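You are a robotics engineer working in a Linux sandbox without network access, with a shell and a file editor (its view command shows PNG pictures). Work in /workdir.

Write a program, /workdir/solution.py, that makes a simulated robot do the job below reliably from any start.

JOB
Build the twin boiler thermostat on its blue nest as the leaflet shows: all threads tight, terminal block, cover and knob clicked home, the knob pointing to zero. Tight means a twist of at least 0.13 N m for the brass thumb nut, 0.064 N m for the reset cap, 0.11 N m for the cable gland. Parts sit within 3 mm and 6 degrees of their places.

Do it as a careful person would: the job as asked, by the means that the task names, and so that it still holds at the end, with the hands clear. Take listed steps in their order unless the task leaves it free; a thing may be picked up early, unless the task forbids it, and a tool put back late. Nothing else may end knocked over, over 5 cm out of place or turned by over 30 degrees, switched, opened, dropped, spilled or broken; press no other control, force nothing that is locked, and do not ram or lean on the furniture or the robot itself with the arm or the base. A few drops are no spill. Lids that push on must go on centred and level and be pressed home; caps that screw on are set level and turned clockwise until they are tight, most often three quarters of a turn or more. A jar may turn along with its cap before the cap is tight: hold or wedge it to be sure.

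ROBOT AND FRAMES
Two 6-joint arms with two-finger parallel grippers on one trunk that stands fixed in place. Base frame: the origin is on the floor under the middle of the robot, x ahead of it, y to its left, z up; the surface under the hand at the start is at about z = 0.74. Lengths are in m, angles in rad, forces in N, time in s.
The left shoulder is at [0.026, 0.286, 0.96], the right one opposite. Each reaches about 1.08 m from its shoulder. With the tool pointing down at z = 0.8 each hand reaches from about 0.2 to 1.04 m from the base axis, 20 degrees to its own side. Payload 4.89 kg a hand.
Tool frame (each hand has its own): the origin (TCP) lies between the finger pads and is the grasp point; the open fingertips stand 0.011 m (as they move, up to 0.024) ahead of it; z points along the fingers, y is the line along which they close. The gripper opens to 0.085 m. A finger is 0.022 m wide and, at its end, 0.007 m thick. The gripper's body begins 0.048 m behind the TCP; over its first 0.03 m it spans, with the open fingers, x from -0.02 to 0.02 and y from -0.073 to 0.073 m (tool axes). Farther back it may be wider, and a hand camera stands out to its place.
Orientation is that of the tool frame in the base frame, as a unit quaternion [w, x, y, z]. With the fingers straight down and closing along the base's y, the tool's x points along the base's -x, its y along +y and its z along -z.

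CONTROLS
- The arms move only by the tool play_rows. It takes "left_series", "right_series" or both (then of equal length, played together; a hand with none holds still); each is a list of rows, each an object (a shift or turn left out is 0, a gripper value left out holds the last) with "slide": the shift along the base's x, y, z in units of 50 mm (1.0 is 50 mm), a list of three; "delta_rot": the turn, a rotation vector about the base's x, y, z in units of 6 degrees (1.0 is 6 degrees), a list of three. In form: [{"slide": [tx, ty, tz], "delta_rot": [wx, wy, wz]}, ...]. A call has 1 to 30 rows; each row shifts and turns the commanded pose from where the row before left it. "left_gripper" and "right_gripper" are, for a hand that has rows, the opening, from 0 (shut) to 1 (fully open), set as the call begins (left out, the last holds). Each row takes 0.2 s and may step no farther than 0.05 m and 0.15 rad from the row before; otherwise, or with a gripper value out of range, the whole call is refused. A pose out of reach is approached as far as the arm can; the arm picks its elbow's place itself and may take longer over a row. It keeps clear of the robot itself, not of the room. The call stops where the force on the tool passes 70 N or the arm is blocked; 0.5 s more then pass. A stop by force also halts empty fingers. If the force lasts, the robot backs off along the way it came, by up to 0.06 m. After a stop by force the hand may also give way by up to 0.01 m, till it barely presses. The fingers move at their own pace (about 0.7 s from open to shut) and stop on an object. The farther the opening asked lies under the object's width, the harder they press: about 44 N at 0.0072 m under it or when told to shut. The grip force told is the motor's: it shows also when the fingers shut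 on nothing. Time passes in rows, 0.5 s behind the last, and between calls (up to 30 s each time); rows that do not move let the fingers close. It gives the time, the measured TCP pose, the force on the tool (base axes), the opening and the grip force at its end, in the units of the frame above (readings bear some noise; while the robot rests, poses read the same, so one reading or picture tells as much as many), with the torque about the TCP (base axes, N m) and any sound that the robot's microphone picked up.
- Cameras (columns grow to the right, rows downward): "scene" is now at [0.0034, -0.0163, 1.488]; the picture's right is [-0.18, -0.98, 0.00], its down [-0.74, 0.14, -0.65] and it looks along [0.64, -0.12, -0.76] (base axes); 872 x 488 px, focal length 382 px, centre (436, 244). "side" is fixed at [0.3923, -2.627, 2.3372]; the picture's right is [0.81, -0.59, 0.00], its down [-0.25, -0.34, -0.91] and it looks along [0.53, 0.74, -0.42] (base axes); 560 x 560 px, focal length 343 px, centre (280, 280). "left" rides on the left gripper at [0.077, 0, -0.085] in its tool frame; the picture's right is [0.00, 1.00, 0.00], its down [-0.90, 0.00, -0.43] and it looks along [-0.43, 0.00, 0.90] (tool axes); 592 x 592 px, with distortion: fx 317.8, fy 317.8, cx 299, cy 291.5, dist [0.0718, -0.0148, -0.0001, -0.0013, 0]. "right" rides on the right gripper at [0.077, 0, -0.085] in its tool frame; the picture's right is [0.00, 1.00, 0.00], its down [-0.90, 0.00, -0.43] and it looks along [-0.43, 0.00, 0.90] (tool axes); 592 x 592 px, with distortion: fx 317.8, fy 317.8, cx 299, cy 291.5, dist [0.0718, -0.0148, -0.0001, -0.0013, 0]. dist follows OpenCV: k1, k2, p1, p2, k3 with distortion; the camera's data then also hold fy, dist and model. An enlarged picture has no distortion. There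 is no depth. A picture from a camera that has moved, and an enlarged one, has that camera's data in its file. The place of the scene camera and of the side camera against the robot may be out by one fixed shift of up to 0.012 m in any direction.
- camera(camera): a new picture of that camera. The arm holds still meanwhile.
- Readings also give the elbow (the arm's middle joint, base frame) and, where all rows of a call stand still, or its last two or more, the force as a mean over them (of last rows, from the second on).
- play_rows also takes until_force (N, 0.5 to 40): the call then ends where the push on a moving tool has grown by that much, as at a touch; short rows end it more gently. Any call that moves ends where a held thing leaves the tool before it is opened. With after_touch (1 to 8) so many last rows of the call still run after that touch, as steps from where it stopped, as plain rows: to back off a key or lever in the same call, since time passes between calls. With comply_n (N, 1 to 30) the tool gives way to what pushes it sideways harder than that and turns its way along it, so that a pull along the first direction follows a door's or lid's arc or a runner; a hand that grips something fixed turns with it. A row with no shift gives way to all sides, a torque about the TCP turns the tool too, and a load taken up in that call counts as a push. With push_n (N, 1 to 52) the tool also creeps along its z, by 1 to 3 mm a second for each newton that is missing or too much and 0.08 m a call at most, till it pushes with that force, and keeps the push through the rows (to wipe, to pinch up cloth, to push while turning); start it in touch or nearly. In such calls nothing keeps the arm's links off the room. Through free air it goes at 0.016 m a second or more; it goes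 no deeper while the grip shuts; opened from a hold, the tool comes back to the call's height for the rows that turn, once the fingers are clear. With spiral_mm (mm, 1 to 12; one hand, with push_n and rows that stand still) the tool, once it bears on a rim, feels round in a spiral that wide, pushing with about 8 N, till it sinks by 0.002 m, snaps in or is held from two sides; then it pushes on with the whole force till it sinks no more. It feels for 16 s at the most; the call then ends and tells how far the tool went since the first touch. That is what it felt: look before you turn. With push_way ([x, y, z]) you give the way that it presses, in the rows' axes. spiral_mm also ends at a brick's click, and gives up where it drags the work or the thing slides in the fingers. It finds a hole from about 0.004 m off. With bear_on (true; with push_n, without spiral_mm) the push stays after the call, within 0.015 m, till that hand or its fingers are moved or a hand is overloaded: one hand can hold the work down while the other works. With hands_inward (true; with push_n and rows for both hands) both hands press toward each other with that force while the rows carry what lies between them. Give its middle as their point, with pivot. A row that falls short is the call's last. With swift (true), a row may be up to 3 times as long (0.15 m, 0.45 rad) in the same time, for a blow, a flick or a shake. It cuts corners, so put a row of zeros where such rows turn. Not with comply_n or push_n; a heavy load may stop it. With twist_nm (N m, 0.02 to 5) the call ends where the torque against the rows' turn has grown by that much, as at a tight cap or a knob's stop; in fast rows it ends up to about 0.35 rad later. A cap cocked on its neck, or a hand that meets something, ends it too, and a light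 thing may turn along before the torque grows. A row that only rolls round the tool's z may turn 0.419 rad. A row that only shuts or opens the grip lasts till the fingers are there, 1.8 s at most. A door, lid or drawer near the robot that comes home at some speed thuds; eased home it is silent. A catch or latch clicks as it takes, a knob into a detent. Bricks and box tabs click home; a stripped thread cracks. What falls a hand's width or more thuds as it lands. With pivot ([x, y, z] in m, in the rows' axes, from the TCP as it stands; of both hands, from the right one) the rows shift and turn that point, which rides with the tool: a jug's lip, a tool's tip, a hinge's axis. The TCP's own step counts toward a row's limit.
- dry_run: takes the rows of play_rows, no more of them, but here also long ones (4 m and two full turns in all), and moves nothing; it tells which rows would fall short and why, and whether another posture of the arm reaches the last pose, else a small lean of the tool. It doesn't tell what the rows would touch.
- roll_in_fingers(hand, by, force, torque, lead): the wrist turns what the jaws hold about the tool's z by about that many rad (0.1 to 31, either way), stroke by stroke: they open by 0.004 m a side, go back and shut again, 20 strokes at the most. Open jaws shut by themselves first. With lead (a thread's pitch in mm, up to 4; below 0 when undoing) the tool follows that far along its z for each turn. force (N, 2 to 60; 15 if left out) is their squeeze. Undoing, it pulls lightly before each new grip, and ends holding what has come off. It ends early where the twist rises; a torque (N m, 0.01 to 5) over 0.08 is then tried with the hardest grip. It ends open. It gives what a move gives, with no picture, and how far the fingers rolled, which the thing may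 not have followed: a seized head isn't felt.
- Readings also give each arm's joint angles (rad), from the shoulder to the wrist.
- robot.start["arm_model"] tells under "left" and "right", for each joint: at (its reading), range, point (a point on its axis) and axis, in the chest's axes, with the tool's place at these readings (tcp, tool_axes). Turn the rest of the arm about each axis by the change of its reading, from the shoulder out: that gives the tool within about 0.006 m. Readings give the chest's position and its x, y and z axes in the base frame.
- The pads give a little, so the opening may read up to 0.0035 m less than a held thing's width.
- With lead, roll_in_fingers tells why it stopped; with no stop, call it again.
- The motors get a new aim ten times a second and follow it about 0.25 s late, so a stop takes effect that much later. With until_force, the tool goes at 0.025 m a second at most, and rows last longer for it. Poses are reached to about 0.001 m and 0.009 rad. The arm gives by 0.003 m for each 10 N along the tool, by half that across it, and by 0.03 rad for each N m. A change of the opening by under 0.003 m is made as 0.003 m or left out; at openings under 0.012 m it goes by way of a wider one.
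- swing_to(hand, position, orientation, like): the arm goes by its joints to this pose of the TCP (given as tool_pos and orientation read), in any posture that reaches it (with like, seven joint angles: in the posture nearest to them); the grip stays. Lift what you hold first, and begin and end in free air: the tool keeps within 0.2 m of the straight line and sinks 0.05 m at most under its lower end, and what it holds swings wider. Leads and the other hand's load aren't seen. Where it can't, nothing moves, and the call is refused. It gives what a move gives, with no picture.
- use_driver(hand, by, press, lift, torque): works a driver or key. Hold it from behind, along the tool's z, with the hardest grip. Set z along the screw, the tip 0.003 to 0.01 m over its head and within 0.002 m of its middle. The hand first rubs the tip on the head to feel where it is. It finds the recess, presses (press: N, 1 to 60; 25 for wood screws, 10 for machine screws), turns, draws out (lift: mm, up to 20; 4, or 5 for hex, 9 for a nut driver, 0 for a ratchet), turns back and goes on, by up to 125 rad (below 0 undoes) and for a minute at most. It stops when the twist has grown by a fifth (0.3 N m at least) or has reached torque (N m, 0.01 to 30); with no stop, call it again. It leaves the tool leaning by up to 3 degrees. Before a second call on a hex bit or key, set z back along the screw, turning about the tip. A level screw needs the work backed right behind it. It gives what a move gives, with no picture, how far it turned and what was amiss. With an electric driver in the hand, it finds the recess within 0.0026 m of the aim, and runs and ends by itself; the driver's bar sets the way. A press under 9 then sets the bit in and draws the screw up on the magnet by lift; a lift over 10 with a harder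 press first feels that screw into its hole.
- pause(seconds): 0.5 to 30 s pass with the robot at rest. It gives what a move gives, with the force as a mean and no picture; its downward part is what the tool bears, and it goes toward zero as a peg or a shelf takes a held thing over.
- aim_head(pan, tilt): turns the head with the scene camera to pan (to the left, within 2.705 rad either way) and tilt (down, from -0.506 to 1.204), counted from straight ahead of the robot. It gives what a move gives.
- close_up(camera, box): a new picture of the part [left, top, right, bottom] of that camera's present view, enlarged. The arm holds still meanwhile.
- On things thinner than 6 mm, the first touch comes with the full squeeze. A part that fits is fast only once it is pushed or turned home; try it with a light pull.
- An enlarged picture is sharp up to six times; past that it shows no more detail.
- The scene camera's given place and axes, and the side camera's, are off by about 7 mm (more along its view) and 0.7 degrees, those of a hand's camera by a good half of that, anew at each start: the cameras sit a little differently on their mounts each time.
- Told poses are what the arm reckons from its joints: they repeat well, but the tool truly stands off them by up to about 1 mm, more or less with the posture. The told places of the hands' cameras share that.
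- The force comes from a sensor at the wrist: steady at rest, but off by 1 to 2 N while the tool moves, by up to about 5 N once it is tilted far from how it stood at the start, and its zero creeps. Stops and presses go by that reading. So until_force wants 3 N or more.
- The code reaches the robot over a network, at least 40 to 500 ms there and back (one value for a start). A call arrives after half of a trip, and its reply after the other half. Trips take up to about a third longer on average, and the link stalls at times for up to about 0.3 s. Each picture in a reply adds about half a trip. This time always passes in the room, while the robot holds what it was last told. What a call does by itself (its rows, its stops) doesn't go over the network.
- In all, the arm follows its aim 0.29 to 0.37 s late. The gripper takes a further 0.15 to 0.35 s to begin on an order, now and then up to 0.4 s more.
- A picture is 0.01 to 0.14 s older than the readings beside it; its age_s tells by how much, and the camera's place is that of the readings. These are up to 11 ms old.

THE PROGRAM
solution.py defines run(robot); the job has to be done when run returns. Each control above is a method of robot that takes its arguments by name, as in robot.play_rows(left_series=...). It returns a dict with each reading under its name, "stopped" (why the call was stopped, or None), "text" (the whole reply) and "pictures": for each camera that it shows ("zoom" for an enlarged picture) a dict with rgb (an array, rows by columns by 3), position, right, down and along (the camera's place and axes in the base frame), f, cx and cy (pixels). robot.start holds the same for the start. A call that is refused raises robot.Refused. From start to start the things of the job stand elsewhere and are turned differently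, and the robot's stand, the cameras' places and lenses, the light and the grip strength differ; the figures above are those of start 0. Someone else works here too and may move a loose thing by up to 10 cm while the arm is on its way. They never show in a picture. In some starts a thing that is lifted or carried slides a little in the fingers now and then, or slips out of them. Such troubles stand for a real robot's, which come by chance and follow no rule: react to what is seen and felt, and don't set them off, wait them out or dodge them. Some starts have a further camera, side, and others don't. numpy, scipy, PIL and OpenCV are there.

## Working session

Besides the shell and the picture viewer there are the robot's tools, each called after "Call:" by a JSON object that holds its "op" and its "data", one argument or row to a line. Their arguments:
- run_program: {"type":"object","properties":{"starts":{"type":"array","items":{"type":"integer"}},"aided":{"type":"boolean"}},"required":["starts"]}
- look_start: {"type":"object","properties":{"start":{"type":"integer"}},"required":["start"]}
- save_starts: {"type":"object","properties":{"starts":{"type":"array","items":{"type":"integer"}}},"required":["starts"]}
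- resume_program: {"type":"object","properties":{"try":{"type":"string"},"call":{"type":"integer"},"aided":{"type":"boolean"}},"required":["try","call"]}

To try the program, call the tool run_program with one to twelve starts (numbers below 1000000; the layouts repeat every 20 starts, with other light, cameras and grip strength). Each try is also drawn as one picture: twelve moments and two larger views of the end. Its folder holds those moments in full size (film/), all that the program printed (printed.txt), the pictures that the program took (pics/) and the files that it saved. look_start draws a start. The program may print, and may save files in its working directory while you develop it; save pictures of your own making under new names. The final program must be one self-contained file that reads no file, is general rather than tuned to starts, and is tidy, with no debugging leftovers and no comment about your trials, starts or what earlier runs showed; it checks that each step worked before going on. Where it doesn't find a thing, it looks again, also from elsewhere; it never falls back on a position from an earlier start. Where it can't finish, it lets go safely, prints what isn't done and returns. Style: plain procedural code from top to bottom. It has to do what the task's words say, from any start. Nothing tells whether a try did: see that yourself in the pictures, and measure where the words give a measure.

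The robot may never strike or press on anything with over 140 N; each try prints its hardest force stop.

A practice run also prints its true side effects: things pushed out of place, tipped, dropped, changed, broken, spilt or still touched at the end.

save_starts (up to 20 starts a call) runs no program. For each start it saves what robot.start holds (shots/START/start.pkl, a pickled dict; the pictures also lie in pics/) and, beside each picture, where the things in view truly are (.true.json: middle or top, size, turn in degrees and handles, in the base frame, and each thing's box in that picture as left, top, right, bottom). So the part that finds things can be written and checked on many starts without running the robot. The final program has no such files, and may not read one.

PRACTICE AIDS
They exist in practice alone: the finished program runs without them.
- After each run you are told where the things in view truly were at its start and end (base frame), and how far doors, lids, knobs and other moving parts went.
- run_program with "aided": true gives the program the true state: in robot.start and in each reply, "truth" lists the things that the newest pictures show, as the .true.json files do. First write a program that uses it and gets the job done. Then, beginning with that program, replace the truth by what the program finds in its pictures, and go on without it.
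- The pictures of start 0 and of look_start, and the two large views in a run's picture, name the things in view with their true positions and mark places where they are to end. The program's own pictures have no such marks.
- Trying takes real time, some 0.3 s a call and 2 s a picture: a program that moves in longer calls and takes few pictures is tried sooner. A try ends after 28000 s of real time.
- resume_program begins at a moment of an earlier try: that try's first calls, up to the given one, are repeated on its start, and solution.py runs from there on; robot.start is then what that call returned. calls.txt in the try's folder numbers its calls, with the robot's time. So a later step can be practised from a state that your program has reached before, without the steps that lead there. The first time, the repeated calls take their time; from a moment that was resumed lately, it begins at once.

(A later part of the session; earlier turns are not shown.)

```bash
cd /workdir; ls; wc -l src/*.py dev/*.py
```

```text
__pycache__
dev
keep
pics
runs
shots
solution.py
src
start0
view
   216 src/10_geometry.py
    85 src/20_models.py
    76 src/25_kinds.py
   161 src/30_edges.py
   286 src/40_arm.py
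   309 src/50_find.py
    85 src/55_bench.py
   259 src/60_plan.py
   167 src/65_look.py
   355 src/70_handle.py
    77 src/80_job.py
    37 dev/ba.py
     8 dev/cal.py
    10 dev/data.py
    25 dev/detect.py
    38 dev/env.py
    40 dev/exp1.py
    89 dev/harness.py
    82 dev/lib0.py
    18 dev/m1.py
    21 dev/m2.py
    79 dev/m3.py
     8 dev/m4.py
    19 dev/m5.py
    21 dev/main1.py
    60 dev/mock.py
    25 dev/ortho.py
     8 dev/ov.py
    79 dev/pfit.py
    54 dev/pfit2.py
    26 dev/plan_test.py
    17 dev/sheet.py
     7 dev/sub.py
    18 dev/topview.py
    15 dev/vw.py
    17 dev/why.py
  2897 total
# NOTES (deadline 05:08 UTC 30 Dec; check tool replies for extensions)
Leaflet steps: 1 nest, 2 chassis, 3 2x bulb sensor, 4 2x deck, 5 2x push pin, 6 2x blade, 7 2x spring, 8 terminal block, 9 bridge,
10 2x thumb nut, 11 cover, 12 gland+reset cap+bezel, 13 knob.
Cream holders (bolted, empty, fixed relative to nest): sensor rack, chassis rest, bridge rest, pin holder, spring holder, gland holder.
Parts scattered; cover on its side, sensors lie (tilt 77), gland lies; chassis/bridge often tilted on things; parts may be under rack / between towers. Layout 12: bench turned ~40 deg.
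shots/N: start pickles+truth (truth list capped at 16 things in view; 1 mm / 1 deg rounding). dev/topview.py -> view/top*.jpg
Machine: 2 cores, 3 GB, no compiler, no torch.
## Leaflet orientation (seen from robot, nest label at front): narrow tower left(+y), wide tower right. Chassis terminal end over wide tower, deck pins at back row.
Decks: brass contacts to front, green post at right (both). Terminal: side holes face right/outward. Bridge: brass spindle left, red pin right.
Cover: label front, bezel boss left, reset middle, gland right. Knob pointer -> left (to the '0').
Program runs on this machine (cwd runs/NNN_startS), may import /workdir/dev while developing. close_up ~1 s real. dev/sheet.py RUN cols size ids -> view/s.jpg
```

```bash
cd /workdir; cat src/10_geometry.py src/20_models.py src/25_kinds.py
```

```text
import cv2
import numpy as np
from functools import lru_cache
from itertools import product
from scipy.spatial import cKDTree
from scipy.spatial.transform import Rotation
from types import SimpleNamespace

# ---------------------------------------------------------------- rigid motions

MM = 0.001
UP = np.array([0.0, 0.0, 1.0])


def unit(v):
    v = np.asarray(v, float)
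    return v / np.maximum(np.linalg.norm(v, axis=-1, keepdims=True), 1e-12)


def turn(rotvec):
    return cv2.Rodrigues(np.asarray(rotvec, float))[0]


def rotvec(rot):
    return Rotation.from_matrix(rot).as_rotvec()


def frame(rot=None, pos=(0, 0, 0)):
    pose = np.eye(4)
    if rot is not None:
        pose[:3, :3] = rot
    pose[:3, 3] = pos
    return pose


def at(x=0.0, y=0.0, z=0.0, yaw=0.0):
    """A pose from millimetres and a turn about z."""
    return frame(turn([0, 0, yaw]), (x * MM, y * MM, z * MM))


def inverse(pose):
    return frame(pose[:3, :3].T, -pose[:3, :3].T @ pose[:3, 3])


def apply(pose, points):
    return np.asarray(points) @ pose[:3, :3].T + pose[:3, 3]


def shifted(pose, shift):
    return frame(pose[:3, :3], pose[:3, 3] + shift)


def twist(x):
    return frame(turn(x[3:6]), x[:3])


def angle(a, b):
    return float(np.arccos(np.clip(unit(a) @ unit(b), -1, 1)))


def aligning(a, b):
    """The least rotation that takes direction a to direction b."""
    axis = np.cross(a, b)
    if np.linalg.norm(axis) < 1e-9:
        axis = np.cross(a, [0.6, 0.8, 0.0]) if abs(unit(a)[2]) > 0.5 else np.cross(a, UP)
    return turn(unit(axis) * angle(a, b))


# ---------------------------------------------------------------- shapes
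# A shape is a union of stacks; a stack is a pile of convex polygons (given in mm).


def stack(rings, colour, solid=True):
    return SimpleNamespace(rings=np.array(rings, float) * MM, colour=colour, solid=solid)


def box(x0, x1, y0, y1, z0, z1, colour, bevel=0.0):
    def ring(z, inset):
        a, b, c, d = x0 + inset, x1 - inset, y0 + inset, y1 - inset
        if not bevel:
            return [(a, c, z), (b, c, z), (b, d, z), (a, d, z)]
        e = bevel - 0.6 * inset
        return [(a, c + e, z), (a + e, c, z), (b - e, c, z), (b, c + e, z),
                (b, d - e, z), (b - e, d, z), (a + e, d, z), (a, d - e, z)]
    levels = [(z0, bevel), (z0 + bevel, 0), (z1 - bevel, 0), (z1, bevel)] if bevel else [(z0, 0), (z1, 0)]
    return stack([ring(*level) for level in levels], colour)


def lathe(x, y, profile, colour, sides=None, solid=True):
    """A turned body from (radius, height) pairs; with sides, a prism with its corners at that radius."""
    n = sides or (12 if max(r for r, _ in profile) < 4.9 else 24)
    grow = 1.0 if sides else 1.0 + (np.pi / n) ** 2 / 4
    steps = np.arange(n) * 2 * np.pi / n
    return stack([[(x + grow * r * np.cos(a), y + grow * r * np.sin(a), z) for a in steps] for r, z in profile],
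                 colour, solid)


def rod(x, y, radius, z0, z1, colour, sides=None):
    return lathe(x, y, [(radius, z0), (radius, z1)], colour, sides)


def bore(x, y, radius, z0, z1):
    return lathe(x, y, [(radius, z0), (radius, z1)], None, solid=False)


def stack_normals(rings):
    following = np.roll(rings, -1, axis=1)
    return unit(np.cross(following[1:] - rings[:-1], rings[1:] - following[:-1]))


def stack_edges(part):
    """Ends of each edge and the normals of the two faces that meet in it."""
    rings, sides = part.rings, stack_normals(part.rings) * (1 if part.solid else -1)
    cap = np.tile(UP, (1, rings.shape[1], 1))
    faces = np.concatenate([-cap, sides, cap])
    edges = np.stack([rings, np.roll(rings, -1, axis=1), faces[:-1], faces[1:]], axis=2).reshape(-1, 4, 3)
    if not part.solid:
        return edges
    ribs = np.stack([rings[:-1], rings[1:], np.roll(sides, 1, axis=1), sides], axis=2).reshape(-1, 4, 3)
    return np.concatenate([edges, ribs])


def stack_slabs(part):
    """The stack's convex layers as (bounding planes, corners, colour)."""
    slabs = []
    for low, high, normals in zip(part.rings, part.rings[1:], stack_normals(part.rings)):
        if high[0, 2] - low[0, 2] > 0.05 * MM:
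            planes = np.tile([0.0, 0.0, 1.0, -high[0, 2]], (26, 1))
            planes[1] = [0.0, 0.0, -1.0, low[0, 2]]
            planes[2:2 + len(low)] = np.column_stack([normals, -np.sum(normals * low, axis=1)])
            slabs.append((planes, np.concatenate([low, high]), part.colour))
    return slabs


def stack_skin(part, step, rng):
    """Points strewn evenly over the stack's surface, with their normals."""
    rings = np.concatenate([np.broadcast_to(part.rings[:1].mean(axis=1), part.rings[:1].shape), part.rings,
                            np.broadcast_to(part.rings[-1:].mean(axis=1), part.rings[:1].shape)])
    following = np.roll(rings, -1, axis=1)
    corners = np.concatenate([np.stack([rings[:-1], following[:-1], following[1:]], axis=2),
                              np.stack([rings[:-1], following[1:], rings[1:]], axis=2)]).reshape(-1, 3, 3)
    normals = np.cross(corners[:, 1] - corners[:, 0], corners[:, 2] - corners[:, 0])
    area = np.cumsum(np.linalg.norm(normals, axis=1) / 2)
    count = int(area[-1] / step ** 2) + 1
    chosen = np.searchsorted(area, (np.arange(count) + 0.5) * area[-1] / count)
    return np.einsum('nk,nkj->nj', rng.dirichlet([1, 1, 1], count), corners[chosen]), unit(normals[chosen])


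def shape(step, *parts):
    """Edge samples, surface samples and convex layers of a model, sampled every step millimetres."""
    step *= MM
    edges = np.concatenate([stack_edges(part) for part in parts])
    length = np.linalg.norm(edges[:, 1] - edges[:, 0], axis=1)
    count = np.ceil(length / step + 1e-6).astype(int)
    index = np.repeat(np.arange(len(edges)), count)
    share = np.concatenate([(np.arange(n) + 0.5) / n for n in count])[:, None]
    planes, slabs, paints = zip(*[slab for part in parts if part.solid for slab in stack_slabs(part)])
    corners = np.concatenate(slabs)
    model = SimpleNamespace(
        step=step, index=index, share=share, low=corners.min(axis=0), high=corners.max(axis=0),
        points=edges[index, 0] * (1 - share) + edges[index, 1] * share,
        tangents=unit(edges[index, 1] - edges[index, 0]), faces=edges[index, 2:], weights=(length / count / step)[index],
        sharp=np.sum(edges[index, 2] * edges[index, 3], axis=1) < 0.6,
        planes=np.array(planes), slabs=slabs, paints=paints, corners=corners, templates={},
        centres=np.array([c.mean(axis=0) for c in slabs]),
        radii=np.array([np.linalg.norm(c - c.mean(axis=0), axis=1).max() for c in slabs]))
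    model.middle = (model.low + model.high) / 2
    model.radius = np.linalg.norm(corners - model.middle, axis=1).max()
    rng = np.random.default_rng(0)
    skins = [(*stack_skin(part, step, rng), part.colour) for part in parts if part.solid]
    skin, normals = np.concatenate([s[0] for s in skins]), np.concatenate([s[1] for s in skins])
    colours = np.concatenate([[s[2]] * len(s[0]) for s in skins])
    keep = clearance(model, skin + 0.2 * MM * normals, MM) > 0
    for part in parts:
        if not part.solid:
            low, high = part.rings[0].mean(axis=0), part.rings[-1].mean(axis=0)
            wide = np.linalg.norm(part.rings[0, 0] - low)
            keep &= (np.linalg.norm(skin[:, :2] - low[:2], axis=1) > wide) | (skin[:, 2] < low[2] - 0.1 * MM) \
                | (skin[:, 2] > high[2] + 0.1 * MM)
    model.skin, model.normals, model.colours = skin[keep], normals[keep], colours[keep]
    model.cloud = np.concatenate([model.skin, model.points[model.sharp]])
    return model


def squared_distances(a, b):
    return np.sum(a * a, axis=1)[:, None] - 2 * a @ b.T + np.sum(b * b, axis=1)


def clearance(model, points, limit):
    """Distance of each point from the model, negative inside, at most limit."""
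    result = np.full(len(points), limit, float)
    near = np.flatnonzero(np.all((points > model.low - limit) & (points < model.high + limit), axis=1))
    i, s = np.nonzero(squared_distances(points[near], model.centres) < (model.radii + limit) ** 2)
    planes = model.planes[s]
    depth = np.einsum('nkj,nj->nk', planes[..., :3], points[near[i]]) + planes[..., 3]
    np.minimum.at(result, near[i], depth.max(axis=1))
    return result


def hidden(model, points, eye, shrink=0.3 * MM):
    """Which points the model hides from the eye; all in the model's frame."""
    way = points - eye
    far = np.linalg.norm(way, axis=1)
    way /= far[:, None]
    centres = model.centres - eye
    along = way @ centres.T
    i, s = np.nonzero((np.sum(centres ** 2, axis=1) - along ** 2 < model.radii ** 2)
                      & (along - model.radii < far[:, None]))
    outside = (model.planes[..., :3] @ eye + model.planes[..., 3] + shrink)[s]
    slope = np.einsum('nkj,nj->nk', model.planes[s, :, :3], way[i]) + 1e-12
    crossing = -outside / slope
    enter = np.where(slope < 0, crossing, 0).max(axis=1)
    leave = np.where(slope > 0, crossing, far[i, None]).min(axis=1)
    result = np.zeros(len(points), bool)
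    result[i[enter < np.minimum(leave, far[i])]] = True
    return result


# ---------------------------------------------------------------- fixtures and parts, in millimetres


def peg(x, y, radius, z0, z1, colour):
    return lathe(x, y, [(radius, z0), (radius, z1 - radius), (radius / 2, z1)], colour)


def bolts(z, *places):
    return [part for x, y in places for part in (rod(x, y, 5, z, z + 0.8, 'steel'), rod(x, y, 3.9, z + 0.8, z + 3.6, 'steel'))]


def wedge(depth, height):
    return stack([[(-212, y, z), (212, y, z), (212, depth - y, z), (-212, depth - y, z)]
                  for y, z in ((0, 0), (0.53 * height, height))], 'paper')


def rest_block(inner, outer):
    return shape(2, box(-inner, inner, -7, 7, 0, 2.5, 'cream'), *bolts(2.5, (8 - inner, 0), (inner - 8, 0)),
                 *[box(a, b, -18, 18, 0, 10, 'cream', 0.8) for a, b in ((-outer, -inner), (inner, outer))])


NEST = shape(2.5, box(-108.1, 108.1, -38.5, 38.5, 0, 8.2, 'blue', 0.8), box(-85.9, -62.1, -25.8, 25.8, 7, 72, 'blue', 0.8),
             box(38.1, 81.8, -25.8, 25.8, 7, 72, 'blue', 0.8), peg(-76, 17, 2.45, 72, 81, 'steel'),
             peg(50, -18, 2.45, 72, 81, 'steel'), *bolts(8, (-100, -28), (-100, 28), (100, -28), (100, 28)))
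RACK = shape(2.5, box(-70, 70, -20.1, 20.1, 60.3, 72, 'cream'), bore(-35, 0, 4.8, 60.3, 72), bore(35, 0, 4.8, 60.3, 72),
             box(-70, -62, -20.1, 20.1, 0, 60.3, 'cream'), box(62, 70, -20.1, 20.1, 0, 60.3, 'cream'),
             box(-84, -70, -9, 9, 0, 2.6, 'steel'), box(70, 84, -9, 9, 0, 2.6, 'steel'), *bolts(2.6, (-78, 0), (78, 0)))
PIN_CUPS = shape(2, box(-18.2, 18.2, -50.2, 50.2, 0, 2.5, 'cream'), *[rod(0, y, 8.85, 2.5, 25, 'cream') for y in (-25, 25)],
                 *[bore(0, y, 2.85, 10, 25) for y in (-25, 25)], *bolts(2.5, (0, -43), (0, 43)))
GLAND_RING = shape(1.5, box(-13.2, 13.2, -26.2, 26.2, 0, 2.3, 'cream'), rod(0, 0, 10.8, 2.3, 10.7, 'cream'),
                   bore(0, 0, 6.1, 2.3, 10.7), *bolts(2.3, (0, -19), (0, 19)))
SPRING_PEGS = shape(2, box(-50.2, 50.2, -14.2, 14.2, 0, 2.8, 'cream'), *[peg(x, 0, 1.8, 2.8, 9.5, 'steel') for x in (-25, 25)],
                    *bolts(2.8, (-42, 0), (42, 0)))
LEAFLET = shape(6, wedge(280, 262))
LEAFLET_FOOT = shape(4, wedge(40, 25), box(-240, 240, -25, 30, -1, 0, 'bench'))
LEAFLET_ROOM = shape(12, box(-230, 290, 200, 300, 0, 130, 'paper'), box(-230, 290, 250, 400, 0, 300, 'paper'))
BACK_PANEL = shape(12, box(-640, 640, 485, 500, 0, 700, 'cream'))
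BENCH_FRONT = -0.21
WHOLE_BENCH = np.array([-0.62, BENCH_FRONT]), np.array([0.62, 0.4])
FIXTURES = {'nest': (NEST, at()), 'rack': (RACK, at(-235, 80)), 'pin cups': (PIN_CUPS, at(-385, -50)),
            'gland ring': (GLAND_RING, at(325, -125)), 'spring pegs': (SPRING_PEGS, at(215, -30)),
            'bridge rest': (rest_block(36, 44), at(10, -125)), 'chassis rest': (rest_block(56, 64), at(-240, -125))}

SWITCHES, POSTS = (-36, 12), (-72, 48)
CHASSIS = shape(
    2, box(-88, 88, -29, 29, 0, 4, 'steel'), bore(-76, 17, 2.7, 0, 4), bore(50, -18, 2.7, 0, 4),
    *[part for x in SWITCHES for part in (rod(x, 0, 9.4, 4, 7, 'steel'), bore(x, 0, 6.2, 6.8, 7))],
    *[rod(x + dx, y, 3.1, 4, 19.5, 'steel') for x in SWITCHES for dx in (-16, 16) for y in (-18, 18)],
    *[peg(x + dx, 18, 1.9, 19.5, 33.8, 'steel') for x in SWITCHES for dx in (-16, 16)],
    *[part for x in POSTS for part in (rod(x, 0, 3.85, 4, 54.2, 'steel'), peg(x, 0, 2.5, 54.2, 66, 'brass'))],
    *[box(x - 0.8, x + 0.8, -15, 15, 4, 5, 'steel') for x in (61.4, 80.6)],
    *[box(x - 5, x + 5, y - 1.2, y + 1.2, 4, 8.5, 'steel') for x in (-64, 64) for y in (-24.8, 24.8)],
    *[box(x - 1.2, x + 1.2, -8, 8, 4, 8.5, 'steel') for x in (-83.8, 83.8)])
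SENSOR = shape(1.5, lathe(0, 0, [(1.45, 0), (3.25, 2), (3.25, 39), (1, 42.9), (1, 58.7)], 'copper'),
               lathe(0, 0, [(2.45, 58.7), (3, 60.8), (3, 66.5)], 'brass'),
               rod(0, 0, 18.1, 66.5, 72.6, 'steel'), rod(0, 0, 13.65, 72.6, 73.1, 'steel'), rod(0, 0, 3.75, 73.1, 75.8, 'steel'))
DECK = shape(1.5, box(-22, 22, -24, 24, 0, 10, 'cream'), bore(0, 0, 2.9, 0, 10),
             *[part for s in (-1, 1) for part in (bore(16 * s, 18, 2.3, 0, 10), rod(16 * s, 0, 3.5, 10, 18.2, 'cream'),
                                                  box(11 * s - 3, 11 * s + 3, -22, -11, 10, 10.8, 'brass'),
                                                  rod(11 * s, -16.5, 2.5, 10.8, 11.4, 'dark'))],
             peg(-16, 0, 1.93, 18.2, 26, 'steel'), peg(16, 0, 1.93, 18.2, 31, 'green'))
PIN = shape(0.8, lathe(0, 0, [(1.2, 0), (2.45, 1.9), (2.45, 13.1)], 'red'), rod(0, 0, 5.8, 13.1, 20.8, 'red'))
BLADE = shape(1, box(-22, 22, -8.5, 8.5, 0, 1.3, 'copper'), box(-22, 22, -8.5, -7.1, 1.3, 8.2, 'copper'),
              box(-22, 22, 7.1, 8.5, 1.3, 8.2, 'copper'), rod(0, 0, 2.7, 1.3, 2.6, 'steel'),
              bore(-16, 0, 2.8, 0, 1.3), bore(16, 0, 2.8, 0, 1.3))
SPRING = shape(0.8, rod(0, 0, 4.8, 0, 13.3, 'green'), bore(0, 0, 3.65, 0, 13.3))
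TERMINAL = shape(1.2, box(-8, 8, -20, 20, 0, 15.6, 'blue', 1), *[rod(0, y, 3.3, 15.6, 16.2, 'dark') for y in (-15, -5, 5, 15)])
BRIDGE = shape(1.5, box(-70, 70, -15.6, 15.6, 0, 2.2, 'steel'), bore(-60, 0, 2.95, 0, 2.2), bore(60, 0, 2.95, 0, 2.2),
               box(-40, 40, -15.6, -13.6, 2.2, 8.3, 'steel'), box(-40, 40, 13.6, 15.6, 2.2, 8.3, 'steel'),
               rod(-24, 0, 5.85, 2.2, 7.8, 'brass', 6), peg(-24, 0, 2.9, 7.8, 37, 'brass'),
               rod(24, 0, 5.85, 2.2, 7.8, 'steel', 6), peg(24, 0, 2.85, 7.8, 30, 'red'))
NUT = shape(1, lathe(0, 0, [(8.7, 0), (9.9, 2), (9.9, 9), (9.5, 10.5)], 'brass'), bore(0, 0, 2.87, 0, 10.5))
COVER = shape(2.5, box(-88, 88, -29, 29, 69, 71.2, 'grey'), box(-88, 88, -29, -27, 0, 69, 'grey'), box(-88, 88, 27, 29, 0, 69, 'grey'),
              box(-88, -86, -27, 27, 0, 69, 'grey'), box(86, 88, -27, 27, 0, 69, 'grey'),
              rod(-36, 0, 15, 71.2, 73.6, 'grey'), bore(-36, 0, 4.3, 69, 73.6), rod(12, 0, 6.4, 71.2, 77, 'grey'),
              bore(12, 0, 4, 69, 77), bore(65, 0, 5.9, 69, 71.2))
GLAND = shape(1, lathe(0, 0, [(4.4, 0), (5.4, 1.5), (5.4, 6)], 'white'), rod(0, 0, 12.6, 6, 11, 'white', 6),
              rod(0, 0, 8.9, 11, 14, 'white'), lathe(0, 0, [(11.4, 14), (11.4, 24.3), (8.5, 29.1)], 'white'),
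              bore(0, 0, 4.4, 24.3, 29.1))
CAP = shape(1, rod(0, 0, 10.4, 0, 15.4, 'red'))
BEZEL = shape(1.2, rod(0, 0, 22, 0, 7.2, 'steel'), bore(0, 0, 15.5, 0, 7.2))
KNOB = shape(1.2, rod(0, 0, 14.15, 0, 20.9, 'dark'), box(1.9, 15, -1.3, 1.3, 20.7, 21.4, 'white'),
             box(13.5, 15, -1.3, 1.3, 1, 20.7, 'white'))


# ---------------------------------------------------------------- what is known about each kind of part


def tilted(degrees):
    """The direction, in a round part's frame, that points up when it leans by so much."""
    return np.sin(np.radians(degrees)), 0, np.cos(np.radians(degrees))


def pinch(width, x0, x1, z0, z1, aims=(0,), place=np.eye(4)):
    """Two faces that the pads can press on, across the y of place; aims are places along its x."""
    x, z = np.meshgrid(np.linspace(x0, x1, int((x1 - x0) / 2) + 1), np.linspace(z0, z1, int(z1 - z0) + 2))
    return SimpleNamespace(width=width, patch=np.column_stack([x.ravel(), 0 * x.ravel(), z.ravel()]), aims=aims, place=place)


def kind_of(name, model, turns, mark, pinches, rests=((0, 0, 1),), lean=0.0, flips=(), stands=((0, 0, 1),), holders=()):
    """turns: in how many ways it is the same about its z. mark: colour, size and places of what gives it away in a picture.
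    rests, lean: how it is likely to lie. flips: turns that look much alike. stands, holders: where it can be put down."""
    colour, size, *points = mark
    return SimpleNamespace(name=name, model=model, round=turns == ROUND, mark=(colour, size * MM, np.array(points) * MM),
                           turns=np.array([at(yaw=2 * np.pi * i / turns) for i in range(turns)]), pinches=pinches, grasps=None,
                           rests=unit(rests), lean=lean, flips=np.radians([(0, 0, 0), *flips]), stands=stands, holders=holders)


ROUND, END_FOR_END = 24, [(0, 0, 180)]
ACROSS, UPRIGHT_OR_SIDE = at(yaw=np.pi / 2), [(0, 0, 1), (1, 0, 0)]
OVER_THE_RIM = [frame(turn([side * np.pi / 2, 0, 0]), (0, 0, 35.6 * MM)) for side in (-1, 1)]
KINDS = {kind.name: kind for kind in (
    kind_of('terminal', TERMINAL, 2, ('blue', 14, (0, 0, 8)), [pinch(40, -7, 7, 1, 14.6), pinch(16, -19, 19, 1, 14.6, place=ACROSS)],
            stands=UPRIGHT_OR_SIDE),
    kind_of('cap', CAP, ROUND, ('red', 16, (0, 0, 8)), [pinch(20.8, 0, 0, 0, 15)], stands=UPRIGHT_OR_SIDE),
    kind_of('blade', BLADE, 2, ('copper', 14, (0, 0, 3)), [pinch(17, -22, 22, 0, 8.2, (0, -12, 12)), pinch(44, -8, 8, 0, 8.2, place=ACROSS)],
            stands=[(0, 0, 1), (0, 1, 0)]),
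    kind_of('pin', PIN, ROUND, ('red', 9, (0, 0, 16)), [pinch(11.6, 0, 0, 13.1, 20.8)], stands=[tilted(76)],
            holders=[('pin cups', at(0, y, 11.9)) for y in (-25, 25)]),
    kind_of('spring', SPRING, ROUND, ('green', 8, (0, 0, 7)), [pinch(9.6, 0, 0, 0, 13.3)],
            holders=[('spring pegs', at(x, 0, 2.8)) for x in (-25, 25)]),
    kind_of('nut', NUT, ROUND, ('brass', 14, (0, 0, 5)), [pinch(19.7, 0, 0, 1.5, 10.2)], stands=UPRIGHT_OR_SIDE),
    kind_of('chassis', CHASSIS, 1, ('brass', 5, (48, 0, 60)), [pinch(42.2, -20, -4, 4, 19.5, [-12])], lean=0.3, flips=END_FOR_END),
    kind_of('bridge', BRIDGE, 1, ('red', 6, (24, 0, 19)), [pinch(31.2, -40, 40, 0, 8.3, (0, -15, 15, -30, 30))], lean=0.6,
            flips=END_FOR_END),
    kind_of('cover', COVER, 1, ('grey', 45, (-40, 0, 36), (0, 0, 36), (40, 0, 36)),
            [pinch(58, -88, 88, 0, 71, (0, -30, 30, -55, 55)), *[pinch(71.2, -88, 88, 16, 29, (0, -30, 30), place) for place in OVER_THE_RIM]],
            rests=[(0, 1, 0), (0, -1, 0), (0, 0, 1)], flips=[(0, 0, 180), (180, 0, 0), (0, 180, 0)],
            stands=[(0, 0, 1), (1, 0, 0), (-1, 0, 0), (0, 1, 0), (0, -1, 0)]),
    kind_of('deck', DECK, 1, ('cream', 25, (0, 0, 7)), [pinch(48, -22, 22, 0, 10, (0, -10, 10)), pinch(44, -24, 24, 0, 10, (0, -10, 10), ACROSS)],
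            lean=0.4, flips=END_FOR_END, stands=[(0, 0, 1), (0, 1, 0)]),
    kind_of('sensor', SENSOR, ROUND, ('copper', 5, (0, 0, 10), (0, 0, 21), (0, 0, 32)), [pinch(36, 0, 0, 66.5, 72.6)],
            rests=[tilted(77)], lean=1.5, stands=[tilted(76.5)], holders=[('rack', at(x, 0, 5.5)) for x in (-35, 35)]),
    kind_of('gland', GLAND, ROUND, ('white', 18, (0, 0, 17)), [pinch(22.8, 0, 0, 14, 24.3)], rests=[tilted(91)], lean=0.7,
            flips=[(0, 0, 20), (0, 0, 40)], stands=[tilted(91)], holders=[('gland ring', at(0, 0, 4.7))]),
    kind_of('knob', KNOB, 1, ('dark', 22, (0, 0, 10)), [pinch(28.3, 0, 0, 0, 20.5, place=at(yaw=yaw)) for yaw in (0, -0.6, 0.6)],
            stands=[(0, 0, 1), (1, 0, 0), (-1, 0, 0)]),
    kind_of('bezel', BEZEL, ROUND, (None, 10, (0, 0, 4)), [pinch(44, 0, 0, 0, 7.2)]))}

# The leaflet's steps: the kind of part and its seat in the frame of the chassis, which lies on the nest's towers.
ON_NEST = at(0, 0, 72)
STEPS = [('chassis', at()),
         *[('sensor', at(x, 0, -59.5)) for x in SWITCHES],
         *[('deck', at(x, 0, 19.5)) for x in SWITCHES],
         *[('pin', at(x, 0, 17.3)) for x in SWITCHES],
         *[('blade', at(x, 0, 38)) for x in SWITCHES],
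         *[('spring', at(x + 16, 0, 39.5)) for x in SWITCHES],
         ('terminal', at(71, 0, 4)),
         ('bridge', at(-12, 0, 54.2)),
         *[('nut', at(x, 0, 56.8)) for x in POSTS],
         ('cover', at(0, 0, 4)),
         ('gland', at(65, 0, 69.2)),
         ('cap', at(12, 0, 75.2)),
         ('bezel', at(-36, 0, 75.2)),
         ('knob', at(-36, 0, 77.6, np.pi))]

# Threads: turns, pitch (mm) and the twist that counts as tight (N m). Clicks: how high (mm) the part stands before it is pressed.
THREADS = {'nut': (6, 0.8, 0.13), 'gland': (3, 1.2, 0.11), 'cap': (3, 1.0, 0.064)}
CLICKS = {'terminal': 2.6, 'cover': 0.6, 'knob': 2.8}
```

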